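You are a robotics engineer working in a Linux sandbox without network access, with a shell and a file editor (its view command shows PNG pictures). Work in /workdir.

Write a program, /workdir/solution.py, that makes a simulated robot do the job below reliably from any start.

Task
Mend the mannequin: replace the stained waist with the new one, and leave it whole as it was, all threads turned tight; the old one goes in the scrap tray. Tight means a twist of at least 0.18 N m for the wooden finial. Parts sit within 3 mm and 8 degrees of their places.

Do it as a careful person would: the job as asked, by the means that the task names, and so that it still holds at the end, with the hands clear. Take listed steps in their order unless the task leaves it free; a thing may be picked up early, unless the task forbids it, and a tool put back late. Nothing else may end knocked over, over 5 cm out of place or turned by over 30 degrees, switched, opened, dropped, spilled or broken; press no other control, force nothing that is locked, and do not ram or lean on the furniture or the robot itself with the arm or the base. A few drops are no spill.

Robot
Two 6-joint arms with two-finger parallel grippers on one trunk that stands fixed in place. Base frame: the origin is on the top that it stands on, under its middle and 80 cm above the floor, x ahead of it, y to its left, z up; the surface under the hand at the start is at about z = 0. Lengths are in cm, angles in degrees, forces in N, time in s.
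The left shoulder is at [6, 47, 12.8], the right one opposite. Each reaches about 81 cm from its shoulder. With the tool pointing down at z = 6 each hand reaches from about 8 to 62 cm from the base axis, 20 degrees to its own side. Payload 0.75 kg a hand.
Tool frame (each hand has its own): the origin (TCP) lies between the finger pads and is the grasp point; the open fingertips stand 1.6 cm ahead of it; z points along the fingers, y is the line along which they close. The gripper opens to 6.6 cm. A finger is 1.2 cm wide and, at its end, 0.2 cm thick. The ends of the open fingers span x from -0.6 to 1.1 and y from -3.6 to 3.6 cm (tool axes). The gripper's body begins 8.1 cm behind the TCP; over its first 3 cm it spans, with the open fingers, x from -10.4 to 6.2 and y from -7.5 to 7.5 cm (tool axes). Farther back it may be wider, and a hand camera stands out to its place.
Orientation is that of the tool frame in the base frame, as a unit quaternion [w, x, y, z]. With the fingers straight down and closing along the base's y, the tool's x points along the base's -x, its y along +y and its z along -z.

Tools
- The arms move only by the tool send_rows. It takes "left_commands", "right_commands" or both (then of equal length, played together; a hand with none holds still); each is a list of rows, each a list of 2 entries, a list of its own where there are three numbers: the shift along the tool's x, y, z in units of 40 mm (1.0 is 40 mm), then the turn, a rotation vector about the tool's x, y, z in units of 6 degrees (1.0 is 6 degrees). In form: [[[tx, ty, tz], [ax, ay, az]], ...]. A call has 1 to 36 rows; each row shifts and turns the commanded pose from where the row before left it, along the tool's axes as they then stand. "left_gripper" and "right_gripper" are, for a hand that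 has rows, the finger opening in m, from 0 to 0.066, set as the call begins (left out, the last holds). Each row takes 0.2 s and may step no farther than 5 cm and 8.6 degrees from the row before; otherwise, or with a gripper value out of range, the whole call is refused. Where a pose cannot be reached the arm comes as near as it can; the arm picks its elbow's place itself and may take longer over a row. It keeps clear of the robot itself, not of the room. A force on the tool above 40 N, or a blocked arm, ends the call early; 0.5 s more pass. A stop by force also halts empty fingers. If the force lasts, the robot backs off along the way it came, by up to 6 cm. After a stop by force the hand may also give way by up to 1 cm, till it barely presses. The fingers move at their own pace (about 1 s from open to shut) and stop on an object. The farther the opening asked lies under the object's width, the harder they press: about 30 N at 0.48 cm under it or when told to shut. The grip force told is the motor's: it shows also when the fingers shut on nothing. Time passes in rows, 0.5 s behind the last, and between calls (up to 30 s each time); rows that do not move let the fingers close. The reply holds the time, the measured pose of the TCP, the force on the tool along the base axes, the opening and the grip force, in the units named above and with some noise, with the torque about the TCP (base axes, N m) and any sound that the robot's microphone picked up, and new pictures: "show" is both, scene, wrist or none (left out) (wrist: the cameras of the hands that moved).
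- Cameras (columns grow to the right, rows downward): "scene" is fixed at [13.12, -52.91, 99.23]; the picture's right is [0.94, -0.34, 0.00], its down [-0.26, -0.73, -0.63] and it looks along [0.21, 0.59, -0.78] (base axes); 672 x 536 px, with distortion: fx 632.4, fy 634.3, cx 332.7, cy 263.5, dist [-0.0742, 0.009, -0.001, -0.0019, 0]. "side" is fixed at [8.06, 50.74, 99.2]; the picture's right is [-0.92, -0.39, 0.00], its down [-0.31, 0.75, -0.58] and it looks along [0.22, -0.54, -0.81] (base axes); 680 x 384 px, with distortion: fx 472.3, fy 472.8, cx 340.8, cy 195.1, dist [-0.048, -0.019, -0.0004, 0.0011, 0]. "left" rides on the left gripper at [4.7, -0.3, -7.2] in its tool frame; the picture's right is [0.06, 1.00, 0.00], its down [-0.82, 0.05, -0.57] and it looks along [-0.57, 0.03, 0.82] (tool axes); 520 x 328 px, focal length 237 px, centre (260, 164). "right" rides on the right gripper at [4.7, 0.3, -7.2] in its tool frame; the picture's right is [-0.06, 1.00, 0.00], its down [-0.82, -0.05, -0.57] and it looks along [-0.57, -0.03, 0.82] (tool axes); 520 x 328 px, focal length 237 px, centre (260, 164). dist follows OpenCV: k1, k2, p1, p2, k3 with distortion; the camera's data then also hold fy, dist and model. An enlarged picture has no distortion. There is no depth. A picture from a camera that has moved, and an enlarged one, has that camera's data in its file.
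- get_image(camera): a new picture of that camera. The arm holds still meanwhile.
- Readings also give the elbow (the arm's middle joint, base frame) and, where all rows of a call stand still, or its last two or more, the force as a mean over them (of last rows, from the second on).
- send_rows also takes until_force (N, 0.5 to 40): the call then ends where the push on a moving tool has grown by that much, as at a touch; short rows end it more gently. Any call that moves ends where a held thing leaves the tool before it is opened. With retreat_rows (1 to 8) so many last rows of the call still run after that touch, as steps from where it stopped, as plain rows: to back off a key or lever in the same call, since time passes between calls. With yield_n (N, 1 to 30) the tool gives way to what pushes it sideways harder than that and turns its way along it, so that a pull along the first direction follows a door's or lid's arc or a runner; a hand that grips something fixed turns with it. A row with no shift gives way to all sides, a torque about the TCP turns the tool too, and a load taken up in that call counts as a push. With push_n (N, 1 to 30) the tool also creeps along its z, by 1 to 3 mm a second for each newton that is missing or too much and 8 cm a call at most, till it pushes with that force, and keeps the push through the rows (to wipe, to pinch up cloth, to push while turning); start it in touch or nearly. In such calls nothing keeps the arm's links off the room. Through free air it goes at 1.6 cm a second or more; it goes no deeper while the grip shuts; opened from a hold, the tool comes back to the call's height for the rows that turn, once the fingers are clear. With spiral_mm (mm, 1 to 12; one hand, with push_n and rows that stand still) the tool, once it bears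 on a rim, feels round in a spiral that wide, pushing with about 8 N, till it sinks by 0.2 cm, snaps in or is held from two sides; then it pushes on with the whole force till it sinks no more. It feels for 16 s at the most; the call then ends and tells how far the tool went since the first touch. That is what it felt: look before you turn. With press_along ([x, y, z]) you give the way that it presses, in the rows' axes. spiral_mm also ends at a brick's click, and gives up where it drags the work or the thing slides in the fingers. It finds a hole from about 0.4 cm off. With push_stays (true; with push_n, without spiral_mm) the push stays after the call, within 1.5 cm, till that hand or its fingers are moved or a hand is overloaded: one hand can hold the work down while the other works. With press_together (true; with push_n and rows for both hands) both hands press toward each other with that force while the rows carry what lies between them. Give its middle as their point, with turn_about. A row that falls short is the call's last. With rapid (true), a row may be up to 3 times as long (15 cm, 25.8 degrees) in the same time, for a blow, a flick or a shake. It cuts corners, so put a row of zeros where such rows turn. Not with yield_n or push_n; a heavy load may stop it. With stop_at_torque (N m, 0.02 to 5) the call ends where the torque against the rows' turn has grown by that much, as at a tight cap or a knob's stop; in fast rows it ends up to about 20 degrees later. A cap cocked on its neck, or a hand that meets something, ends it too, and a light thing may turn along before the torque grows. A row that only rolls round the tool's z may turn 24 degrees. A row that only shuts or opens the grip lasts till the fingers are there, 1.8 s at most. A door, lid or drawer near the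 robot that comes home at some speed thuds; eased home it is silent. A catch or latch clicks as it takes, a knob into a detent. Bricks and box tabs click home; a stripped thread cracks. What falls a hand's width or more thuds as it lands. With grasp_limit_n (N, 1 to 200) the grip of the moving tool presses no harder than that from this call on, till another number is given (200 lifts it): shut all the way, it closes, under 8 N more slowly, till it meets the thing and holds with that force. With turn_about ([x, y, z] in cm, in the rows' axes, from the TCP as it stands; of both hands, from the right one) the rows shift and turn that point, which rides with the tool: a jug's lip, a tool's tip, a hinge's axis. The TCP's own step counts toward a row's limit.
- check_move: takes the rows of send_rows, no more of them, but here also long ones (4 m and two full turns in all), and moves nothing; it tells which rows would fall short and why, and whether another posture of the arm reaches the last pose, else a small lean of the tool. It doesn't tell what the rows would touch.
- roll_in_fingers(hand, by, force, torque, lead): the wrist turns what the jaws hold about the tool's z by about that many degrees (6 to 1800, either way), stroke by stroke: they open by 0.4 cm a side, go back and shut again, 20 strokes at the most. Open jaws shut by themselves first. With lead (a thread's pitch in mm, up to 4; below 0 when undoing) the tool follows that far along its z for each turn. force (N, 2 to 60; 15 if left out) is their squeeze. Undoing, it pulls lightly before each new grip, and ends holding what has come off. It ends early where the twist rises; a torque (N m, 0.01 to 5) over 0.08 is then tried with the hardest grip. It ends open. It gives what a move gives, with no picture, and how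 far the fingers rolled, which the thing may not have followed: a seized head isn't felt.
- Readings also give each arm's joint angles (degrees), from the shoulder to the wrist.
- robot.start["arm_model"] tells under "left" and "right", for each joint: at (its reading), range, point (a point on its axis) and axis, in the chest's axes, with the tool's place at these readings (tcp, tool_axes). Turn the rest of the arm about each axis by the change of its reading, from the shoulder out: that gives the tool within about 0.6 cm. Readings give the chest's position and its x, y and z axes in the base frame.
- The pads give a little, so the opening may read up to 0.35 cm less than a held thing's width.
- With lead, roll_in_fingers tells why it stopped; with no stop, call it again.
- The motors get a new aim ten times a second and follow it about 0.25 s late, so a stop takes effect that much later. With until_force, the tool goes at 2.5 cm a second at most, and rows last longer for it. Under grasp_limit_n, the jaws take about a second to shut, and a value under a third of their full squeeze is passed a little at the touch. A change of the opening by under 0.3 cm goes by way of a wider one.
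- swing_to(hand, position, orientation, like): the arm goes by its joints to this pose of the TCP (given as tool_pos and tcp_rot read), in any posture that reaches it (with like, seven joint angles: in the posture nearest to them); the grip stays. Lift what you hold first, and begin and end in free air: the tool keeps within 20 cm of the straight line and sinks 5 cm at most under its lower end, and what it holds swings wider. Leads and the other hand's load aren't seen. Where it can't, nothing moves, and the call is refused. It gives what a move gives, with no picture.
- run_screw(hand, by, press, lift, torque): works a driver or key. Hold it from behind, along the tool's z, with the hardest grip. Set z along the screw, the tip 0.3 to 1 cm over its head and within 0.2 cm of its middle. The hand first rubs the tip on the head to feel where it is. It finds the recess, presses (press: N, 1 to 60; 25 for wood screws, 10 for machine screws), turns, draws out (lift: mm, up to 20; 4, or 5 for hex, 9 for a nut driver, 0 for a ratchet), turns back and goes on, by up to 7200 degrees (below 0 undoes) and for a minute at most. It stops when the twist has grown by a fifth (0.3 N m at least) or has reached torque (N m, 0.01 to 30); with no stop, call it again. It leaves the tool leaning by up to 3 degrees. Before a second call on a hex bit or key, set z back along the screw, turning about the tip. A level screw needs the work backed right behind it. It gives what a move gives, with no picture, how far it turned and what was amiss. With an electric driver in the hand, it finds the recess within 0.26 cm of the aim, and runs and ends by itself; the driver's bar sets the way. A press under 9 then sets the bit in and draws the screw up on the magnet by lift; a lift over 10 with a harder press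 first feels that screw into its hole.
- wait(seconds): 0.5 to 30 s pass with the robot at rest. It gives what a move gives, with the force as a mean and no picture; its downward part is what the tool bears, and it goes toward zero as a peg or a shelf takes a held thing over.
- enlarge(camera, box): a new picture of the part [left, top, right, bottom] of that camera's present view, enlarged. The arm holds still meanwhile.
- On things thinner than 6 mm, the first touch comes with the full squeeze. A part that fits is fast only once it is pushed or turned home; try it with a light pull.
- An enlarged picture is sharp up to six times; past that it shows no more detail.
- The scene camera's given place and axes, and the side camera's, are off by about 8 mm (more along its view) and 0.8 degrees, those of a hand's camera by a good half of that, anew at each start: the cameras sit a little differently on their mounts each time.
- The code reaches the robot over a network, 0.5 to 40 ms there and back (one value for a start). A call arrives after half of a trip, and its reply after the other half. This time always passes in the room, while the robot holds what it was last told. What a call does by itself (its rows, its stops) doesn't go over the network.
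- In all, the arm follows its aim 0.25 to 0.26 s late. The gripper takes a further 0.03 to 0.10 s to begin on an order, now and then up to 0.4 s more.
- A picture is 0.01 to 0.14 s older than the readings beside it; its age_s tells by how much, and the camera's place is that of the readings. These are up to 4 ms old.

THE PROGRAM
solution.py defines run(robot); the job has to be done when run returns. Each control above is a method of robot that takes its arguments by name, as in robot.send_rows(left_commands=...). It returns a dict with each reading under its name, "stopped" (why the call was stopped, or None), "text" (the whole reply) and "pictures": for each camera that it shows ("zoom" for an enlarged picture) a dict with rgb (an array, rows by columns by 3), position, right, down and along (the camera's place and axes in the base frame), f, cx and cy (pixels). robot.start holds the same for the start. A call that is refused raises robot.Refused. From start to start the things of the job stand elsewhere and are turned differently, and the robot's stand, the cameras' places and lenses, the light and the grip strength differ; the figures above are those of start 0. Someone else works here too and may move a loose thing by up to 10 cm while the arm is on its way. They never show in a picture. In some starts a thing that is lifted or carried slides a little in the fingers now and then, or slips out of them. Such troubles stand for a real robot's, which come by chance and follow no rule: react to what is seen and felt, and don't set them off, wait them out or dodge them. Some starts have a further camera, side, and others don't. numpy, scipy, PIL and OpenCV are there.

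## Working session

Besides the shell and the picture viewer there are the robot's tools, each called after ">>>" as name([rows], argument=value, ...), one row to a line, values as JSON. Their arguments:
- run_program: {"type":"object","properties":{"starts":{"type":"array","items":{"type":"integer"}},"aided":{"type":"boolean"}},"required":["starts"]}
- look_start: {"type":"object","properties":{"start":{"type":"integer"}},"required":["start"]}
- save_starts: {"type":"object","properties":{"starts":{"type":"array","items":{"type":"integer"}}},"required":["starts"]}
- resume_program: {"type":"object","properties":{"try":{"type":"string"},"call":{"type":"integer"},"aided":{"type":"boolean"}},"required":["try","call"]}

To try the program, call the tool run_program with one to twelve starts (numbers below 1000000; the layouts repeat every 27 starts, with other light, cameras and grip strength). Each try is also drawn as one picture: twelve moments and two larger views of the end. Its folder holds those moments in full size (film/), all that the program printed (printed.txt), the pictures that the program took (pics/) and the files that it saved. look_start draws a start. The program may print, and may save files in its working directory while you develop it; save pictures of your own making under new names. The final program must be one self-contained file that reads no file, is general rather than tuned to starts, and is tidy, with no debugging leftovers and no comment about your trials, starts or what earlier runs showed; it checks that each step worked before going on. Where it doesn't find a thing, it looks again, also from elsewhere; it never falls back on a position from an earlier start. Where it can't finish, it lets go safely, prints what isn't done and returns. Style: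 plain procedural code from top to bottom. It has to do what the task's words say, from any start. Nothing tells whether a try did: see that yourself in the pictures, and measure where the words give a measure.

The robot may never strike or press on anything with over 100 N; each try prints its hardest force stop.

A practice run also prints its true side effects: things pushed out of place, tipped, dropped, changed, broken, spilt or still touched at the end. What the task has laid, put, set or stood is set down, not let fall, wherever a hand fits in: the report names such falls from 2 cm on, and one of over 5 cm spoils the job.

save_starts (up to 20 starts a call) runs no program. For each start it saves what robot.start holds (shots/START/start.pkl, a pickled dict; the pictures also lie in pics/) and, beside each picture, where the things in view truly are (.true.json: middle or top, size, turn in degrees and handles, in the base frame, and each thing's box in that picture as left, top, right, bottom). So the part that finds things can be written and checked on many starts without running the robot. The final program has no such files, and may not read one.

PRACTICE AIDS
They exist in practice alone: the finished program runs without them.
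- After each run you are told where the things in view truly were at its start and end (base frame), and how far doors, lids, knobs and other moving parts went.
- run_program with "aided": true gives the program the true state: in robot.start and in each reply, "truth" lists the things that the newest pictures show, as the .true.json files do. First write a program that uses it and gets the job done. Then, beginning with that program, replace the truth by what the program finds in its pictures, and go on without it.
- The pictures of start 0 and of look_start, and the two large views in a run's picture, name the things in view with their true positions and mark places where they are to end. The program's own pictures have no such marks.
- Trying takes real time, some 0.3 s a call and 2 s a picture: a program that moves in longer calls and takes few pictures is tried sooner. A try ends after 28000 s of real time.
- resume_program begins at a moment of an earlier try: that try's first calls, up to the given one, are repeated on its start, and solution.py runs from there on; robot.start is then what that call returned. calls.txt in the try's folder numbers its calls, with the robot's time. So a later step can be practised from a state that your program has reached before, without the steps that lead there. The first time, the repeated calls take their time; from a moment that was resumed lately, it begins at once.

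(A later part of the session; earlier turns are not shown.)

```bash
cd /workdir && cat dev/p0_head.py dev/p1_shapes.py dev/p2_vision.py
```

```text
import cv2
import numpy as np
from scipy.spatial.transform import Rotation

UP = np.array([0.0, 0.0, 1.0])


class Setback(Exception):
    """A step did not go as it should."""


# ---------------------------------------------------------------- poses (4 x 4, cm and degrees)

def turn(vector):
    return Rotation.from_rotvec(np.radians(np.array(vector, float))).as_matrix()


def turn_of(matrix):
    return np.degrees(Rotation.from_matrix(matrix).as_rotvec())


def pose(place=(0, 0, 0), axes=np.eye(3)):
    result = np.eye(4)
    result[:3, :3], result[:3, 3] = axes, place
    return result


def upright(x, y, z, yaw):
    return pose([x, y, z], turn([0, 0, yaw]))


def shifted(frame, shift):
    return pose(frame[:3, 3] + shift, frame[:3, :3])


def inverse(frame):
    return pose(-frame[:3, :3].T @ frame[:3, 3], frame[:3, :3].T)


def carry(frame, points):
    return np.asarray(points, float) @ frame[:3, :3].T + frame[:3, 3]


def unit(vector):
    return vector / (np.linalg.norm(vector, axis=-1, keepdims=True) + 1e-12)


def wrap(angle):
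    return (angle + 180) % 360 - 180


def heading(vector):
    return np.degrees(np.arctan2(vector[1], vector[0]))


def yaw_of(frame):
    return heading(frame[:3, 0])


def tilt_of(frame):
    return np.degrees(np.arccos(np.clip(frame[2, 2], -1, 1)))


def levelled(frame, pivot):
    """The frame set upright about one of its points."""
    axes = turn([0, 0, yaw_of(frame)])
    return pose(carry(frame, pivot) - axes @ pivot, axes)


def offset(frame, other):
    """The shift and the turn that take the other pose to this one."""
    return np.r_[frame[:3, 3] - other[:3, 3], turn_of(frame[:3, :3] @ other[:3, :3].T)]


def gap(one, other):
    """The distance and the angle between two poses."""
    return np.linalg.norm(offset(one, other).reshape(2, 3), axis=1)


def between(start, end, step, angle=6):
    """Evenly spaced poses on the straight way from one pose to another, the first left out."""
    count = int(np.ceil(max(1, *gap(start, end) / [step, angle])))
    whole = offset(end, start)
    return [stepped(start, share * whole, start[:3, 3]) for share in np.arange(1, count + 1) / count]


def stepped(frame, step, pivot):
    """The frame turned by step[3:] about the pivot and shifted by step[:3]."""
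    axes = turn(step[3:])
    return pose(pivot + step[:3] - axes @ pivot, axes) @ frame


# ---------------------------------------------------------------- the things' shapes

EDGE, CREASE, SEAM, TAPE = range(4)
SEAMS = [(-90, TAPE)] + [(angle, SEAM) for angle in (0, 180, -127.5, -52.5, 52.5, 127.5)]
FINGERTIP = 1.6
COLOURS = {
    "cloth": [(-1.6, 1), (0.14, 0.37), (0.03, 0.17)],
    "stained": [(-2.0, 1), (0.24, 0.65), (0.05, 0.26)],
    "wood": [(-2.2, 0.3), (0.4, 1.1), (0.26, 0.66)],
    "red": [(-2.0, 0.3), (0.55, 2), (0.66, 2)],
    "black": [(-4, -0.85), (-0.2, 0.3), (-0.15, 0.2)],
    "bare": [(-0.8, 0.5), (-0.13, 0.12), (-0.08, 0.07)],
}


def corners(half_x, half_y, z):
    return np.array([(half_x, half_y, z), (-half_x, half_y, z), (-half_x, -half_y, z), (half_x, -half_y, z)])


def rectangle(half_x, half_y, z, normal):
    points = corners(half_x, half_y, z)
    return [(points[i - 1], points[i], normal, normal) for i in range(4)]


def bar(*levels):
    """The edges of a bar through rectangles (half sizes and height), each with the normals of its two faces."""
    rims = [corners(*level) for level in levels]
    faces = [[unit(np.cross(low[i] - low[i - 1], high[i] - low[i])) for i in range(4)]
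             for low, high in zip(rims, rims[1:])]
    faces = [[-UP] * 4] + faces + [[UP] * 4]
    edges = [(rim[i - 1], rim[i], below[i], above[i])
             for rim, below, above in zip(rims, faces, faces[1:]) for i in range(4)]
    return edges + [(low[i - 1], high[i - 1], face[i], face[i - 1])
                    for low, high, face in zip(rims, rims[1:], faces[1:]) for i in range(4)]


def ringed(rings, colour):
    """A shape from its rings: height, half length, half depth, offset toward the back.

    Its blocks (middle and half sizes, with round ends) enclose it."""
    rings = np.array(rings, float)
    blocks = [(0, (low[3] + high[3]) / 2, (low[0] + high[0]) / 2, *np.maximum(low, high)[1:3], (high[0] - low[0]) / 2)
              for low, high in zip(rings, rings[1:])]
    shape = {"rings": rings, "blocks": blocks, "size": (*rings[:, 1:3].max(0), rings[-1, 0])}
    return {**shape, "colour": colour} if colour else shape


def section(rings, colour="cloth"):
    bore = rectangle(0.74, 0.49, 0, -UP) + rectangle(0.74, 0.49, rings[-1][0], UP)
    return {**ringed(rings, colour), "seams": SEAMS, "edges": bore}


def turned(profile, colour):
    return ringed([(z, radius, radius, 0) for z, radius in profile], colour)


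def open_box(half_x, half_y, height, colour):
    walls = [(side * half_x, 0, height / 2, 0.2, half_y, height / 2) for side in (1, -1)]
    walls += [(0, side * half_y, height / 2, half_x, 0.2, height / 2) for side in (1, -1)]
    return {"edges": bar((half_x - 0.15, half_y - 0.15, 0.1), (half_x - 0.05, half_y - 0.05, height)),
            "colour": colour, "blocks": walls, "size": (half_x, half_y, height)}


def post_above(low):
    """The shapes that show of the stand's post above a height: the bar with its taper, and the stud."""
    stud = turned([(24.8, 0.28), (25.88, 0.28), (POST_TOP, 0.2)], None)
    post = {"edges": bar((0.7, 0.45, low), (0.7, 0.45, 24.05), (0.3, 0.3, 24.8))[4:] if low < 24 else [],
            "blocks": [(0, 0, 12.4, 0.8, 0.6, 12.4)]}
    return [post, stud]


def fingers(opening):
    """The outline of the fingertips in the tool's frame."""
    edges = []
    for side in (1, -1):
        corners = np.array([(1.36, 1.23, -0.73), (0.92, 0.02, 1.6), (-0.06, -0.01, 1.51), (-1.3, 0.35, -1.95)])
        corners[:, 1] = side * (corners[:, 1] + opening / 2)
        edges += [(corners[i], corners[i + 1], UP, -UP) for i in range(3)]
    return {"edges": edges}


WAIST = [(0, 3.83, 2.72, 0), (1.55, 3.28, 2.38, 0), (2.56, 3.3, 2.38, 0), (4, 3.58, 2.47, 0)]
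SHAPES = {
    "base": turned([(0, 7.18), (0.82, 7.17), (1.8, 2)], "black"),
    "hip": section([(0, 4.63, 3.11, 0), (2.28, 4.87, 3.37, 0), (4.31, 4.52, 3.08, 0), (6, 3.83, 2.72, 0)]),
    "stained waist": section(WAIST, "stained"),
    "new waist": section(WAIST),
    "bust": section([(0, 3.58, 2.47, 0), (2.6, 4.26, 2.83, -0.22), (3.6, 4.38, 2.8, -0.26), (5, 4.56, 2.47, 0)]),
    "shoulder": section([(0, 4.56, 2.47, 0), (1.6, 5.27, 2.04, 0), (2.8, 1.81, 1.6, 0)]),
    "neck": section([(0, 1.81, 1.6, 0), (0.88, 1.5, 1.48, 0), (2.2, 1.45, 1.45, 0)]),
    "finial": turned([(0, 1.46), (1.42, 1.44), (1.78, 1.3), (2.08, 0.56), (2.51, 0.52), (2.78, 0.75),
                      (3.17, 0.61), (3.4, 0.12)], "wood"),
    "tray": open_box(7.5, 6, 3, "red"),
}
SEAT = {"hip": 4.8, "stained waist": 10.8, "new waist": 10.8, "bust": 14.8, "shoulder": 19.8, "neck": 22.6,
        "finial": 24.8}
POST_TOP = 26.0


# ---------------------------------------------------------------- pictures

PLANES = np.float32([[0.35, 1, 1], [0.45, 0, -1], [0.2, -1, 0]])


def view_of(picture):
    """A picture with its camera's data and its logarithmic planes: light, red less blue, red less green."""
    frame = pose(picture["position"], np.stack([picture[k] for k in ("right", "down", "along")], 1))
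    frame[:3, :3] = Rotation.from_matrix(frame[:3, :3]).as_matrix()
    rgb = picture["rgb"].astype(np.float32) + 20
    return {"frame": frame, "f": np.array([picture["f"], picture.get("fy", picture["f"])]),
            "centre": np.array([picture["cx"], picture["cy"]]) - 0.5, "dist": picture.get("dist", np.zeros(5)),
            "rgb": rgb, "planes": np.log(rgb) @ PLANES, "size": np.array(rgb.shape[1::-1])}


def project(view, points):
    local = (np.asarray(points, float) - view["frame"][:3, 3]) @ view["frame"][:3, :3]
    flat = np.clip(local[..., :2] / np.maximum(local[..., 2:], 0.1), -1.6, 1.6)
    if np.any(view["dist"]):
        k1, k2, p1, p2, _ = view["dist"]
        x, y = flat[..., 0], flat[..., 1]
        r2 = np.minimum(x * x + y * y, 1.2)
        scale = 1 + k1 * r2 + k2 * r2 * r2
        flat = np.stack([x * scale + 2 * p1 * x * y + p2 * (r2 + 2 * x * x),
                         y * scale + 2 * p2 * x * y + p1 * (r2 + 2 * y * y)], -1)
    return view["centre"] + view["f"] * flat


def in_picture(view, pixels, margin=2):
    return np.all((pixels > margin) & (pixels < view["size"] - 1 - margin), -1)


def sample(image, pixels):
    """The image's values at a two-dimensional array of pixel positions."""
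    return cv2.remap(image, pixels.astype(np.float32), None, cv2.INTER_LINEAR,
                     borderMode=cv2.BORDER_REPLICATE)


def pixels_per_cm(view, point):
    return view["f"][0] / max(1.0, (point - view["frame"][:3, 3]) @ view["frame"][:3, 2])


# ---------------------------------------------------------------- what a shape looks like

def surface(shape, level, angle):
    """Points on a stack of rings; level counts the rings from the foot, angle goes round."""
    rings = shape["rings"]
    z, a, b, offset = (np.interp(level, np.arange(len(rings)), column) for column in rings.T)
    x, y = np.cos(angle), np.sin(angle)
    return np.stack(np.broadcast_arrays(a * x, offset + b * y, z), -1)


def facing(shape, level, angle, eye):
    """The cosine between the surface's normal and the line of sight."""
    point = surface(shape, level, angle)
    normal = np.cross(surface(shape, level, angle + 1e-3) - point, surface(shape, level + 1e-3, angle) - point)
    return np.sum(unit(normal * 1e6) * unit(eye - point), -1)


def contains(shape, points, margin):
    z, a, b, offset = shape["rings"].T
    height = points[..., 2]
    x = points[..., 0] / np.maximum(np.interp(height, z, a) - margin, 1e-3)
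    y = (points[..., 1] - np.interp(height, z, offset)) / np.maximum(np.interp(height, z, b) - margin, 1e-3)
    return (height > z[0] + margin) & (height < z[-1] - margin) & (x * x + y * y < 1)


def ring_marks(shape, eye, spacing):
    """Level, angle, direction (0 upward, 1 round) and kind of the lines that show on a shape."""
    rings, marks = shape["rings"], []
    last = len(rings) - 1
    count = int(np.clip(2 * np.pi * rings[:, 1:3].mean() / spacing, 24, 120))
    angles = (np.arange(count) + 0.5) * 2 * np.pi / count
    for band in range(last):
        count = max(1, int(np.linalg.norm(rings[band + 1, :3] - rings[band, :3]) / spacing))
        levels = band + (np.arange(count) + 0.5) / count
        cosine = facing(shape, levels[:, None], angles[None], eye)
        following = np.roll(cosine, -1, 1)
        for i, j in zip(*np.nonzero(cosine * following < 0)):
            share = cosine[i, j] / (cosine[i, j] - following[i, j])
            marks.append((levels[i], angles[j] + share * (angles[1] - angles[0]), 0, EDGE))
        for seam, kind in shape.get("seams", ()):
            shown = facing(shape, levels, np.radians(seam), eye) > 0.3
            marks += [(level, np.radians(seam), 0, kind) for level in levels[shown]]
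    for ring in range(last + 1):
        below = facing(shape, ring - 0.01, angles, eye) > 0 if ring else np.full(len(angles), eye[2] < rings[0, 0])
        above = (facing(shape, ring + 0.01, angles, eye) > 0 if ring < last
                 else np.full(len(angles), eye[2] > rings[-1, 0]))
        every = max(1, int(rings[:, 1:3].mean() / max(rings[ring, 1:3].mean(), 0.1)))
        marks += [(ring, angle, 1, EDGE) for angle in angles[below != above][::every]]
        if ring in (0, last):
            marks += [(ring, angle, 1, CREASE) for angle in angles[below & above][::every]]
    return np.array(marks, float).reshape(-1, 4)


def along_line(start, end, spacing):
    start, end = np.array(start, float), np.array(end, float)
    count = max(2, int(np.linalg.norm(end - start) / spacing))
    points = start + ((np.arange(count) + 0.5) / count)[:, None] * (end - start)
    return points, np.tile(unit(end - start), (count, 1))


def shape_lines(shape, eye, spacing):
    """Points, directions and kinds of the lines on a shape, in its own frame, seen from the eye."""
    pieces = []
    if "rings" in shape:
        level, angle, around, kind = ring_marks(shape, eye, spacing).T
        points = surface(shape, level, angle)
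        ahead = surface(shape, level + 1e-3 * (1 - around), angle + 1e-3 * around)
        pieces.append((points, unit((ahead - points) * 1e3), kind))
    for start, end, one_side, other_side in shape.get("edges", ()):
        sight = unit(eye - np.array(start))
        shown = [sight @ side > 0.02 for side in (one_side, other_side)]
        if any(shown):
            points, directions = along_line(start, end, spacing / 2)
            pieces.append((points, directions, np.full(len(points), CREASE if all(shown) else EDGE)))
    if not pieces:
        return np.zeros((0, 3)), np.zeros((0, 3)), np.zeros(0)
    return tuple(np.concatenate(column) for column in zip(*pieces))


def hidden(points, eye, solids):
    """Which points lie behind one of the solids, each a shape with its pose."""
    reach = np.linalg.norm(eye - points, axis=1)
    steps = np.minimum(np.geomspace(0.12, 16, 40)[None], 0.95 * reach[:, None])
    rays = points[:, None] + steps[..., None] * unit(eye - points)[:, None]
    result = np.zeros(len(points), bool)
    for shape, frame in solids:
        if "rings" in shape:
            result |= contains(shape, carry(inverse(frame), rays), 0.03).any(1)
        elif "opening" in shape:
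            x, y, z = np.moveaxis(carry(inverse(frame), rays), -1, 0)
            back, out = FINGERTIP + 0.1 - z, np.abs(y) - shape["opening"] / 2
            result |= ((back > 0) & (np.abs(x) < 0.8 + 0.45 * back) & (out > 0) & (out < 0.6 + 0.5 * back)).any(1)
    return result


def body_lines(view, body, frame, others=(), spacing=None):
    """The visible lines of a body (shapes with their poses in it), in the body's frame."""
    eye = view["frame"][:3, 3]
    solids = [(shape, frame @ place) for shape, place in body]
    spacing = spacing or max(0.1, 5 / pixels_per_cm(view, solids[-1][1][:3, 3]))
    points, directions, kinds, owners = [], [], [], []
    for index, (shape, place) in enumerate(body):
        point, direction, kind = shape_lines(shape, carry(inverse(frame @ place), eye), spacing)
        points.append(carry(place, point))
        directions.append(direction @ place[:3, :3].T)
        kinds.append(kind)
        owners.append(np.full(len(kind), index))
    points, directions, kinds, owners = map(np.concatenate, (points, directions, kinds, owners))
    placed = carry(frame, points)
    keep = in_picture(view, project(view, placed), 4)
    keep &= np.abs(np.sum(directions @ frame[:3, :3].T * unit(placed - eye), 1)) < 0.97
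    keep[keep] = ~hidden(placed[keep], eye, solids + list(others))
    return points[keep], directions[keep], kinds[keep].astype(int), owners[keep]


def line_pixels(view, frame, points, directions):
    pixels = project(view, carry(frame, points))
    tangents = unit(project(view, carry(frame, points + 0.01 * directions)) - pixels)
    return pixels, tangents


def line_evidence(view, pixels, tangents, kinds, scale, reach):
    """How strongly (0 to 1) each line shows at each half-pixel offset across it."""
    widths = {SEAM: max(1.3, 0.075 * scale), TAPE: max(1.6, 0.19 * scale)}
    pad = max(12, int(2 * max(widths.values())) + 5)
    offsets = np.arange(-2 * reach - pad, 2 * reach + pad + 1) / 2
    normals = tangents[:, ::-1] * [1, -1]
    grid = pixels[:, None] + offsets[None, :, None] * normals[:, None]
    profile = sum(sample(view["rgb"], grid + k * tangents[:, None]) for k in (-2, -1, 0, 1, 2)) / 5
    profile = cv2.GaussianBlur(profile, (7, 1), 1.0)
    rise = (np.roll(profile, -2, 1) - np.roll(profile, 2, 1)) / cv2.GaussianBlur(profile, (41, 1), 9.0)
    rise, profile = np.linalg.norm(rise @ PLANES * [1, 1.6, 1.6], axis=-1), np.log(profile) @ PLANES
    strength = rise / np.where(kinds == CREASE, 0.08, 0.11)[:, None]
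    for kind, limit in ((SEAM, 0.07), (TAPE, 0.45)):
        gap = int(round(2 * widths[kind]))
        light = cv2.blur(profile[..., 0], (gap // 4 * 2 + 1, 1))
        left, right = np.roll(light, gap, 1) - light, np.roll(light, -gap, 1) - light
        dip = np.minimum((left + right) / 2, 1.6 * np.minimum(left, right))
        strength = np.where((kinds == kind)[:, None], np.maximum(dip, 0) / limit, strength)
    strength = np.where(in_picture(view, grid, 1), strength, 0)
    return offsets[pad:-pad], normals, strength[:, pad:-pad]


def line_peaks(offsets, strength):
    """The four best places of each line, to a fraction of a pixel, and their worth."""
    left, middle, right = strength[:, :-2], strength[:, 1:-1], strength[:, 2:]
    peak = np.where((middle > left) & (middle >= right), middle, 0)
    shift = np.clip(0.25 * (left - right) / np.minimum(left - 2 * middle + right, -1e-6), -0.25, 0.25)
    best = np.argsort(-peak, 1)[:, :4]
    peak = np.take_along_axis(peak, best, 1)
    return np.take_along_axis(offsets[1:-1] + shift, best, 1), peak ** 2 / (1 + peak ** 2)


def refine(views, body, frame, prior, spread, pivot, others=(), reaches=(8, 5, 3)):
    """Draws the body's lines onto those in the views; gives the pose, the share of lines met and the covariance.

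    The pose is held to the prior by the spread (cm and degrees) about the pivot, a point of the body."""
    for reach in reaches:
        centre = carry(frame, pivot)
        slopes, places, worth, noise = [], [], [], []
        for view in views:
            points, directions, kinds, _ = body_lines(view, body, frame, others)
            if len(points) < 8:
                continue
            scale = pixels_per_cm(view, carry(frame, points.mean(0)))
            pixels, tangents = line_pixels(view, frame, points, directions)
            offsets, normals, strength = line_evidence(view, pixels, tangents, kinds, scale, reach + 1)
            place, value = line_peaks(offsets, strength)
            moved = [project(view, carry(stepped(frame, 0.01 * axis, centre), points)) for axis in np.eye(6)]
            slopes.append(np.stack([np.sum((m - pixels) * normals, 1) / 0.01 for m in moved], 1))
            places.append(place)
            worth.append(value)
            noise.append(np.full(len(points), 0.45 + 0.012 * scale))
        if not slopes:
            return frame, 0.0, None
        slopes, places, worth, noise = map(np.concatenate, (slopes, places, worth, noise))
        away = np.concatenate([centre - carry(prior, pivot), turn_of(frame[:3, :3] @ prior[:3, :3].T)])
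        stiffness, step = np.diag(1 / np.square(spread)), np.zeros(6)
        for width in np.geomspace(reach / 2, reach / 6, 7):
            width = np.maximum(width, noise)
            misses = places - (slopes @ step)[:, None]
            votes = worth * np.exp(-0.5 * (misses / width[:, None]) ** 2)
            total = votes.sum(1) + 1e-9
            weights = total / (total + 0.25) / (3 * width) ** 2
            pull = slopes.T @ (weights * (votes * misses).sum(1) / total) - stiffness @ (away + step)
            covariance = np.linalg.inv(slopes.T @ (weights[:, None] * slopes) + stiffness)
            step += covariance @ pull
        frame = stepped(frame, step, centre)
    misses = places - (slopes @ step)[:, None]
    return frame, float((worth * np.exp(-0.5 * (misses / (1.5 * noise[:, None])) ** 2)).max(1).mean()), covariance


def table_white(view):
    """The colour of the bare table top, as this camera shows it."""
    x, y = np.meshgrid(np.arange(8.0, 56), np.arange(-60.0, 60))
    pixels = project(view, np.stack([x, y, 0 * x], -1))
    values = sample(view["planes"], pixels)[in_picture(view, pixels)]
    values = values[values[:, 0] > np.percentile(values[:, 0], 45)]
    return np.median(values[values[:, 0] <= np.percentile(values[:, 0], 85)], 0)


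def colour_map(view, colour):
    """How well (0 to 1) each pixel has this colour."""
    values = cv2.GaussianBlur(view["planes"], (0, 0), 0.8) - view["white"]
    low, high = np.array(COLOURS[colour], np.float32).T
    inside = np.minimum(values - low, high - values) / np.float32([0.3, 0.06, 0.04]) + 0.5
    return np.clip(inside.min(-1), 0, 1).astype(np.float32)


def line_maps(view, scale, kinds):
    """For each kind of line and each of eight directions, how strongly it shows at each pixel."""
    def slope(image, dx, dy):
        return cv2.Sobel(image, cv2.CV_32F, dx, dy, ksize=3, scale=1 / (8 if dx + dy == 1 else 4))

    maps = {}
    for kind in kinds:
        blur = {SEAM: max(0.8, 0.045 * scale), TAPE: max(1.0, 0.1 * scale)}.get(kind, max(0.8, 0.03 * scale))
        image = cv2.GaussianBlur(view["planes"] * np.float32([1, 1.6, 1.6]), (0, 0), blur)
        size = np.hypot(blur, 0.7)
        if kind == EDGE:
            gx, gy = slope(image, 1, 0), slope(image, 0, 1)
            xx, xy, yy = (np.sum(product, -1) for product in (gx * gx, gx * gy, gy * gy))
        else:
            gx, gy, xx, xy, yy = (slope(image[..., 0], *order) for order in ((1, 0), (0, 1), (2, 0), (1, 1), (0, 2)))
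        for direction in range(8):
            c, s = float(np.cos(direction * np.pi / 8)), float(np.sin(direction * np.pi / 8))
            across, along = s * s * xx - 2 * s * c * xy + c * c * yy, c * c * xx + 2 * s * c * xy + s * s * yy
            if kind == EDGE:
                strength = (np.sqrt(np.abs(across)) - 1.5 * np.sqrt(np.abs(along))) * size / 0.035
            else:
                strength = (across - np.abs(along)) * size ** 2 - np.abs(c * gy - s * gx) * size
                strength /= 0.025 if kind == SEAM else 0.2
            strength = np.maximum(strength, 0).astype(np.float32) ** 2
            maps[kind, direction] = strength / (1 + strength)
    return maps


def body_patches(view, body, frame, others):
    """Points spread over the visible surface of a body, in its frame, and their colours."""
    eye, points, colours = view["frame"][:3, 3], [np.zeros((0, 3))], []
    for shape, place in body:
        if "rings" in shape and "colour" in shape:
            rings = shape["rings"]
            heights = np.linspace(rings[0, 0], rings[-1, 0], 7)[1:-1:2]
            level, angle = np.meshgrid(np.interp(heights, rings[:, 0], np.arange(len(rings))), np.arange(0.2, 6.3, 0.45))
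            shown = facing(shape, level, angle, carry(inverse(frame @ place), eye)) > 0.25
            found = [surface(shape, level[shown], angle[shown])]
            for end, sign in ((0, -1), (len(rings) - 1, 1)):
                if "seams" in shape and sign * (carry(inverse(frame @ place), eye)[2] - rings[end, 0]) > 3:
                    found.append(surface(shape, end, np.arange(0.2, 6.3, 0.45)) * [0.75, 0.75, 1])
            points.append(carry(place, np.concatenate(found)))
            colours += [shape["colour"]] * len(points[-1])
    points = np.concatenate(points)
    keep = ~hidden(carry(frame, points), eye, [(shape, frame @ place) for shape, place in body] + list(others))
    return points[keep], np.array(colours)[keep]


def search(view, body, priors, spread, pivot, others=(), tries=40):
    """Slides the body over the whole range of each prior; gives the best poses with their priors."""
    scale = pixels_per_cm(view, carry(priors[0], pivot))
    sets = [body_lines(view, body, prior, others) for prior in priors]
    extent = max([np.ptp(lines[0], axis=0).max() for lines in sets if len(lines[0])], default=0)
    if extent == 0:
        return []
    shrink = min(1.0, 70 / (extent * scale))
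    reach = int(np.clip(3 * max(spread[:3]) * scale * shrink, 4, 60))
    cell = int(round(2 / shrink)) | 1
    size = tuple(int(n) for n in np.round(view["size"] * shrink))
    ratio = np.array(size) / view["size"]

    def coarse(image, widen):
        image = cv2.resize(cv2.dilate(image, np.ones((cell, cell))) if widen else image, size, interpolation=cv2.INTER_AREA)
        if widen:
            image = cv2.GaussianBlur(image, (0, 0), 0.7) - 0.6 * cv2.GaussianBlur(image, (0, 0), 6)
        return cv2.copyMakeBorder(image, *[2 * reach + 1] * 4, cv2.BORDER_CONSTANT, value=0 if widen else 0.3)

    kinds = {EDGE} | {kind for lines in sets for kind in lines[2] if kind != CREASE}
    maps = {key: coarse(image, True) for key, image in line_maps(view, scale, kinds).items()}
    maps.update({(colour, 0): 0.5 * coarse(colour_map(view, colour), False)
                 for colour in {shape["colour"] for shape, _ in body if "colour" in shape}})
    shifts = np.arange(-reach, reach + 1)
    shifts = np.stack(np.meshgrid(shifts, shifts), -1) / (scale * shrink) @ view["frame"][:3, :2].T
    generator, found = np.random.default_rng(0), []
    for prior, (points, directions, kinds, _) in zip(priors, sets):
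        if len(points) < 20:
            continue
        chosen = generator.permutation(len(points))[:200]
        points, directions, kinds = points[chosen], directions[chosen], np.where(kinds == CREASE, EDGE, kinds)[chosen]
        patches, colours = body_patches(view, body, prior, others)
        weights = np.r_[np.full(len(points), 1 / len(points)), np.full(len(patches), 1 / max(1, len(patches)))]
        for attempt in range(tries):
            step = generator.normal(size=6) * spread * (attempt > 0)
            step[:3] = (step[:3] @ view["frame"][:3, 2]) * view["frame"][:3, 2]
            frame = stepped(prior, step, carry(prior, pivot))
            pixels, tangents = line_pixels(view, frame, points, directions)
            keys = list(zip(kinds, np.round(np.arctan2(*tangents.T[::-1]) * 8 / np.pi).astype(int) % 8))
            keys += [(colour, 0) for colour in colours]
            pixels = np.concatenate([pixels, project(view, carry(frame, patches))])
            cells = np.clip(np.round((pixels + 0.5) * ratio - 0.5).astype(int) + reach + 1, 0, np.array(size) + 2 * reach + 1)
            score = -0.006 * (np.sum(((shifts + step[:3]) / spread[:3]) ** 2, -1) + np.sum((step[3:] / spread[3:]) ** 2))
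            for key, (u, v), weight in zip(keys, cells, weights):
                score += weight * maps[key][v:v + 2 * reach + 1, u:u + 2 * reach + 1]
            best = np.unravel_index(np.argmax(score), score.shape)
            found.append((score[best], shifted(frame, shifts[best]), prior))
    found.sort(key=lambda entry: -entry[0])
    return [(frame, prior, 1 / shrink) for _, frame, prior in found]


def locate(views, body, priors, spread, pivot, others=(), tries=40, rivals=3):
    """The pose of the body that suits the views best, near one of the priors, with its score and covariance."""
    spread, pivot, best, started = np.array(spread, float), np.array(pivot, float), (priors[0], 0.0, None), []
    corners = pivot + 3 * np.r_[np.eye(3), -np.eye(3)]
    for frame, prior, cell in search(views[0], body, priors, spread, pivot, others, tries):
        if any(np.abs(carry(frame, corners) - carry(other, corners)).max() < 0.5 for other in started):
            continue
        started.append(frame)
        reaches = (int(2.5 * cell) + 4, int(1.5 * cell) + 3, int(0.7 * cell) + 3, 3)
        best = max(best, refine(views, body, frame, prior, spread, pivot, others, reaches), key=lambda fit: fit[1])
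        if len(started) == rivals:
            break
    return best
```

```bash
cd /workdir && cat dev/p3_kin.py dev/p4_motion.py dev/p5_plan.py
```

```text
# ---------------------------------------------------------------- the arms' geometry

SIDE = {"left": 1, "right": -1}
UPPER_ARM, FOREARM, HAND = np.array([5.955, 30.0]), 30.0, 20.0
PAD = np.array([0.47, 0, 0.96])
JOINT_LOW = np.array([-170, -100, 20, -168, 10, -168])
JOINT_HIGH = np.array([170, 67, 168, 168, 122, 168])


def shoulder_of(hand):
    return np.array([6.0, 47.0 * SIDE[hand], 12.8])


def arm_chain(hand, joints):
    """The elbow, the wrist and the tool's pose at these joint angles."""
    base = turn([0, 0, joints[0]])
    elbow = shoulder_of(hand) + base @ turn([0, joints[1], 0]) @ [UPPER_ARM[0], 0, UPPER_ARM[1]]
    forearm = base @ turn([0, joints[1] + joints[2], 0])
    wrist = elbow + FOREARM * forearm[:, 2]
    axes = forearm @ turn([0, 0, joints[3]]) @ turn([0, joints[4], 0]) @ turn([0, 0, joints[5]])
    return elbow, wrist, pose(wrist + HAND * axes[:, 2], axes)


def joints_for(hand, tool):
    """The joint angles for a tool pose, with the elbow up and the wrist not flipped, or None."""
    reach = tool[:3, 3] - HAND * tool[:3, 2] - shoulder_of(hand)
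    out, span, upper = np.hypot(*reach[:2]), np.linalg.norm(reach), np.linalg.norm(UPPER_ARM)
    cosine = (span ** 2 - upper ** 2 - FOREARM ** 2) / (2 * upper * FOREARM)
    if abs(cosine) >= 1:
        return None
    bend, offset = np.arccos(cosine), np.arctan2(*UPPER_ARM)
    lift = np.arctan2(out, reach[2]) - np.arctan2(FOREARM * np.sin(bend), upper + FOREARM * cosine)
    first = [heading(reach), np.degrees(lift - offset), np.degrees(bend + offset)]
    rest = (turn([0, 0, first[0]]) @ turn([0, first[1] + first[2], 0])).T @ tool[:3, :3]
    return np.array(first + [heading(rest[:, 2]), np.degrees(np.arccos(np.clip(rest[2, 2], -1, 1))),
                             heading([-rest[2, 0], rest[2, 1]])])


def tool_pose(place, bearing, lean):
    """The tool with its pads at the place, leaning from straight down toward the bearing, its camera below."""
    return pose(place, turn([0, 0, bearing]) @ turn([0, 180 - lean, 0])) @ pose(-PAD)


def backed(tool, distance):
    return tool @ pose([0, 0, -distance])


# ---------------------------------------------------------------- moving the arms

ARMS = {}
JOINT_FRICTION = np.array([0.15, 0.6, 0.3, 0.15, 0.25, 0.15])
JOINT_PLAY = np.array([0.15, 0.12, 0.2, 0.5, 0.4, 0.5])
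ERROR_SPREAD = np.array([1.5, 1.5, 1.5, 3, 2, 3, 1.5, 1.5, 0.3])
ERROR_DRIFT = np.array([0.05, 0.05, 0.05, 0.15, 0.15, 0.15, 0.05, 0.05, 0.05])
FULLY_OPEN = 6.6


def note(reply):
    for hand, arm in ARMS.items():
        if hand + "_tool_pos" in reply:
            w, x, y, z = reply[hand + "_tcp_rot"]
            arm["read"] = pose(reply[hand + "_tool_pos"], Rotation.from_quat([x, y, z, w]).as_matrix())
            arm["joints"] = joints_for(hand, arm["read"])
            arm["opening"] = reply[hand + "_grip_width"]
            arm["force"] = np.array(reply[hand + "_contact_force"])
            arm["torque"] = np.array(reply[hand + "_ft_torque"])
    return reply


def set_up_arms(robot):
    """An arm's error is what its six joints (degrees) and its foot (cm) differ by from the readings."""
    for hand, side in SIDE.items():
        axes = [[0.06 * side, -0.8118, -0.5808], [0.9982, 0.049 * side, 0.0344 * side], [0, -0.5818, 0.8133]]
        ARMS[hand] = {"mount": pose([4.94, -0.3 * side, -7.3], Rotation.from_matrix(axes).as_matrix()),
                      "white": table_white(view_of(robot.start["pictures"][hand])),
                      "sag": np.array([0, -0.5, 0, 0, 0, 0]), "error": np.zeros(9),
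                      "doubt": np.diag(ERROR_SPREAD ** 2), "held": None}
    note(robot.start)
    for arm in ARMS.values():
        arm["aim"] = arm["read"]


def tool_of(hand, change=0):
    """Where the tool truly is, as far as the arm's error is known."""
    error = ARMS[hand]["error"] + change
    return shifted(arm_chain(hand, ARMS[hand]["joints"] + error[:6])[2], error[6:])


def posture_for(hand, tool):
    """The joint readings at which the tool truly has this pose, or None."""
    error = ARMS[hand]["error"]
    joints = joints_for(hand, shifted(tool, -error[6:]))
    return None if joints is None else joints - error[:6]


def send(robot, hand, aims, **options):
    """Sends the hand's command through these poses; gives the reason if it was stopped."""
    arm, rows, last = ARMS[hand], [], ARMS[hand]["aim"]
    for aim in aims:
        for following in between(last, aim, 4.9, 8.5):
            step = inverse(last) @ following
            rows.append([(step[:3, 3] / 4).tolist(), (turn_of(step[:3, :3]) / 6).tolist()])
            last = following
    for first in range(0, len(rows), 36):
        reply = note(robot.send_rows(**{hand + "_commands": rows[first:first + 36]}, **options))
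        if reply["stopped"] or "out of reach" in reply["text"]:
            arm["aim"] = arm["read"]
            return reply["stopped"] or "out of reach"
    arm["aim"] = last
    return None


def follow(robot, hand, path, learn=True, **options):
    """Plays a path of joint angles, each joint's command leading by as much as friction holds it back."""
    arm = ARMS[hand]
    if any(joints is None for joints in path):
        return "out of reach"
    angles = np.array([arm["joints"]] + path)
    steps = np.diff(angles, axis=0)
    travelled = np.abs(angles[1:] - angles[np.maximum(np.arange(len(steps)) - 2, 0)])
    leads = arm["sag"] + JOINT_FRICTION * np.sign(steps) * np.clip(travelled / JOINT_PLAY, 0, 1)
    commands = list(angles[1:] + leads)
    commands[-1:] = [commands[-1] - share * steps[-1] for share in (0.4, 0.15, 0.04, 0)]
    stopped = send(robot, hand, [arm_chain(hand, command)[2] for command in commands], **options)
    if learn and not stopped:
        arm["sag"] = np.clip(arm["sag"] + 0.7 * (path[-1] - arm["joints"]), -3, 3)
    return stopped


def expect_free(stopped):
    if stopped:
        raise Setback("the arm was stopped: " + stopped)


def glide(robot, hand, goal, step=1.5, learn=True):
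    """Moves the tool in a straight line."""
    expect_free(follow(robot, hand, [posture_for(hand, tool) for tool in between(tool_of(hand), goal, step)], learn))


def settle(robot, hand, goal, step=1.5, within=0.15):
    """Moves the tool in a straight line and corrects it till it is there."""
    for _ in range(3):
        glide(robot, hand, goal, step)
        if np.all(gap(tool_of(hand), goal) < [within, 7 * within]):
            break


def set_grip(robot, hand, opening, force=200):
    send(robot, hand, [ARMS[hand]["aim"]], **{hand + "_gripper": opening / 100}, grasp_limit_n=force)


# ---------------------------------------------------------------- where things are, and room for the arms

THINGS = {}  # the poses of what stands on the table
STACK = {}  # the heights of the parts on the stand's post
TABLE_GRID = (77, 44)
TABLE = np.array([(12.0 + column, row - 38.0, 0.0) for row, column in np.ndindex(TABLE_GRID)])
TRUNK = {"blocks": [(0, 0, 50, 6, 6, 50)]}
FRONT_LIMIT = 57
HAND_BALLS = np.array([(0.5, 3.6, 0.7, 0.8), (0.5, -3.6, 0.7, 0.8), (0.3, 4.4, -2, 1.5), (0.3, -4.4, -2, 1.5),
                       (0, 5, -5.5, 2), (0, -5, -5.5, 2), (4.9, 0, -7.6, 1.5), (3, 0, -10.5, 2.5),
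                       (0, 5.3, -9.8, 2.3), (0, -5.3, -9.8, 2.3), (0, 0, -10.5, 3), (-5, 0, -10.3, 2.3),
                       (-8.5, 0, -10.2, 2.1), (0, 0, -15, 3.5)])
GRIP_HEIGHT = {"finial": 1.1, "neck": 1.25, "shoulder": 1.25, "bust": 2.9, "stained waist": 2.4, "new waist": 2.4}
HOVER = 8


def frame_of(name):
    return THINGS[name] if name in THINGS else shifted(THINGS["stand"], STACK[name] * UP)


def body_of(name, without=None):
    """A thing as shapes with their poses in it; the stand counts with the parts on it."""
    if name != "stand":
        return [(SHAPES[name], np.eye(4))]
    top = max(height + SHAPES[part]["size"][2] for part, height in STACK.items())
    return [(shape, np.eye(4)) for shape in post_above(top) + [SHAPES["base"]]] + [
        (SHAPES[part], pose(height * UP)) for part, height in STACK.items() if part != without]


def solids(without=None):
    """The shapes of all known things but one, with their poses."""
    return [(shape, frame @ place) for name, frame in THINGS.items() if name != without
            for shape, place in body_of(name, without)]


def obstacles(without=None):
    blocks = [(inverse(frame @ pose(block[:3])), block[3:])
              for shape, frame in solids(without) + [(TRUNK, np.eye(4))] for block in shape["blocks"]]
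    return tuple(map(np.array, zip(*blocks)))


def distances(points, blocks):
    """How far each point lies from the nearest block."""
    frames, halves = blocks
    local = np.abs(np.einsum("bij,pj->pbi", frames[:, :3, :3], points) + frames[:, :3, 3])
    radius = halves[:, :2].min(1)
    aside = np.linalg.norm(np.maximum(local[..., :2] - halves[:, :2] + radius[:, None], 0), axis=-1) - radius
    above = local[..., 2] - halves[:, 2]
    return np.where((aside > 0) & (above > 0), np.hypot(aside, above), np.maximum(aside, above)).min(1)


def room(hand, joints, blocks, held=None):
    """The least distance of the arm, and of what it holds, from the things and the table."""
    error = ARMS[hand]["error"]
    elbow, wrist, tool = arm_chain(hand, joints + error[:6])
    balls = [np.c_[carry(tool, HAND_BALLS[:, :3]), HAND_BALLS[:, 3]], np.c_[np.linspace(wrist, elbow, 7), np.full(7, 4)]]
    if held:
        length, depth, height = SHAPES[held[0]]["size"]
        middles = [(x * (length - depth), 0, max(height / 2, depth - 0.5)) for x in (-1, 0, 1)]
        balls.append(np.c_[carry(tool @ held[1], middles), np.full(3, depth + 0.3)])
    balls = np.concatenate(balls)
    points, radii = balls[:, :3] + error[6:], balls[:, 3]
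    return min((distances(points, blocks) - radii).min(), (points[:, 2] - radii)[2:].min(),
               (FRONT_LIMIT + 0.3 * points[:, 2] - points[:, 0] - radii).min())


def leeway(joints):
    """How many degrees the joints have left to their limits."""
    return -1 if joints is None else np.minimum(joints - JOINT_LOW, JOINT_HIGH - joints).min()


def ease(hand, tools, blocks, held=None):
    """How comfortably (up to 30) the arm takes all these tool poses; 0 if it cannot."""
    postures = []
    for tool in tools:
        postures.append(posture_for(hand, tool))
        if leeway(postures[-1]) <= 0:
            return 0
    least = min(room(hand, joints, blocks, held) for joints in postures)
    return 0 if least < 0.3 else min(20, *map(leeway, postures)) * min(1.5, 0.5 + least / 2)


def best_pose(hands, tools):
    """The hand and the pose that it takes most comfortably; the earlier poses are preferred."""
    blocks = obstacles()
    choices = [(ease(hand, [tool], blocks, ARMS[hand]["held"]), hand, tool) for tool in tools for hand in hands]
    best = max(choices, key=lambda choice: choice[0])
    if best[0] == 0:
        raise Setback("no pose to look from is within reach")
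    return best[1:]


def joint_path(corners):
    path = []
    for start, end in zip(corners, corners[1:]):
        count = int(np.ceil(max(1, *np.abs(end - start) / [4, 4, 5, 7, 7, 7])))
        path += list(np.linspace(start, end, count + 1)[1:])
    return path


def postures_above(hand, tool):
    """Postures with the tool raised to several heights, drawn toward the shoulder where it has to be."""
    inward = unit((shoulder_of(hand) - tool[:3, 3]) * [1, 1, 0])
    found = []
    for height, least in ((20, 0), (30, 0), (40, 0), (tool[2, 3] + 4, 8), (36, 12)):
        raised = (posture_for(hand, shifted(tool, (height - tool[2, 3]) * UP + pull * inward))
                  for pull in range(least, 25, 4))
        if height > tool[2, 3]:
            found += [joints for joints in raised if leeway(joints) > 0][:1]
    return found


def travel(robot, hand, goal):
    """Takes the arm by its joints to a pose, on the shortest way that keeps clear of the things."""
    arm, blocks, end = ARMS[hand], obstacles(), posture_for(hand, goal)
    if end is None:
        raise Setback("a pose is out of reach")
    ready = joints_for(hand, tool_pose([24, 34 * SIDE[hand], 36], -35 * SIDE[hand], 30))
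    firsts, lasts = ([[]] + [[joints] for joints in postures_above(hand, tool)] for tool in (tool_of(hand), goal))
    paths = sorted((joint_path([arm["joints"]] + first + middle + last + [end])
                    for first in firsts for middle in ([], [ready]) for last in lasts), key=len)
    needed = min(2.8, *(room(hand, joints, blocks, arm["held"]) for joints in (arm["joints"], end))) - 0.3
    for path in paths:
        if all(room(hand, joints, blocks, arm["held"]) > needed for joints in path):
            return expect_free(follow(robot, hand, path))
    raise Setback("no free way for the " + hand + " arm")


def rest(robot, hand):
    """Takes the arm aside, where it hides nothing."""
    goal = tool_pose([37, 56 * SIDE[hand], 20], 16 * SIDE[hand], 0)
    if gap(tool_of(hand), goal)[0] > 4:
        travel(robot, hand, goal)


def make_room_for(robot, hand):
    for other in SIDE:
        if other != hand:
            rest(robot, other)


# ---------------------------------------------------------------- choosing grips and places

def grips_for(name):
    """The ways to hold a part across its depth: hand, lean and the tool's pose in the part's frame."""
    rings, height = SHAPES[name]["rings"], GRIP_HEIGHT[name]
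    place = [0, np.interp(height, rings[:, 0], rings[:, 3]), height]
    bearings, leans = (range(0, 360, 45), (20,)) if name == "finial" else ((0, 180), (45, 58, 32, 12))
    return [(hand, lean, tool_pose(place, bearing, lean)) for lean in leans for hand in SIDE for bearing in bearings]


def over_post(frame):
    return np.linalg.norm(frame[:2, 3] - THINGS["stand"][:2, 3]) < 2


def raised(frame):
    """Where a part is clear of the post, or of its neighbours on the table."""
    return shifted(frame, (POST_TOP + 2.5 - frame[2, 3] if over_post(frame) else 7) * UP)


def usable(grips, frame, blocks):
    """The grips by which a part can be taken from, or set at, this pose, each with its ease; the best first."""
    rated = []
    for hand, lean, grip in grips:
        tool = frame @ grip
        tools = [tool, backed(tool, HOVER / 2), backed(tool, HOVER), between(tool, raised(frame) @ grip, 6)[0],
                 raised(frame) @ grip]
        rated.append((ease(hand, tools, blocks) * (1 - abs(lean - 45) / 200), (hand, lean, grip)))
    return sorted((entry for entry in rated if entry[0] > 0), key=lambda entry: -entry[0])


def parking_places(name, bare):
    """Places on the bare table with room round them for the part, the roomiest first."""
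    length = SHAPES[name]["size"][0]
    places = TABLE[(bare > length + 1.5) & np.all(TABLE % 2 == 0, 1)]
    around = distances(places + UP, obstacles(name)) - length
    cost = 0.15 * np.linalg.norm(places - frame_of(name)[:3, 3], axis=1) - np.minimum(around, 8)
    return places[around > 1.5][np.argsort(cost[around > 1.5])]


def plan_leg(name, goals, bare):
    """The grip and the end pose for a part: one of the goals, or else a place on the table on the way."""
    blocks, grips = obstacles(name), grips_for(name)
    takes = usable(grips, frame_of(name), blocks)
    if not takes:
        raise Setback("the " + name + " cannot be reached")
    direct = [(min(taking, giving), way, goal) for taking, way in takes for goal in goals
              for giving, _ in usable([way], goal, blocks)]
    best = max(direct, key=lambda choice: choice[0], default=(0,))
    if best[0] > 6:
        return best[1:]
    gives = [entry for goal in goals for entry in usable(grips, goal, blocks)]
    for share in (0.6, 0.1):
        firsts, seconds = ({id(way[2]): way for rating, way in rated if rating > share * max(r for r, _ in rated)}
                           for rated in (takes, gives))
        for place in parking_places(name, bare)[:80]:
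            choices = []
            for yaw in range(0, 360, 30):
                frame = upright(*place, yaw)
                leg = usable(list(firsts.values())[:3], frame, blocks)
                onward = usable(seconds.values(), frame, blocks) if leg and goals else leg
                if onward:
                    choices.append((min(leg[0][0], onward[0][0]), leg[0][1], frame))
            choice = max(choices, key=lambda choice: choice[0], default=(0,))
            if choice[0] > max(30 * share, best[0]):
                return choice[1:]
    if best[0] > 0:
        return best[1:]
    raise Setback("there is no way to move the " + name)
```

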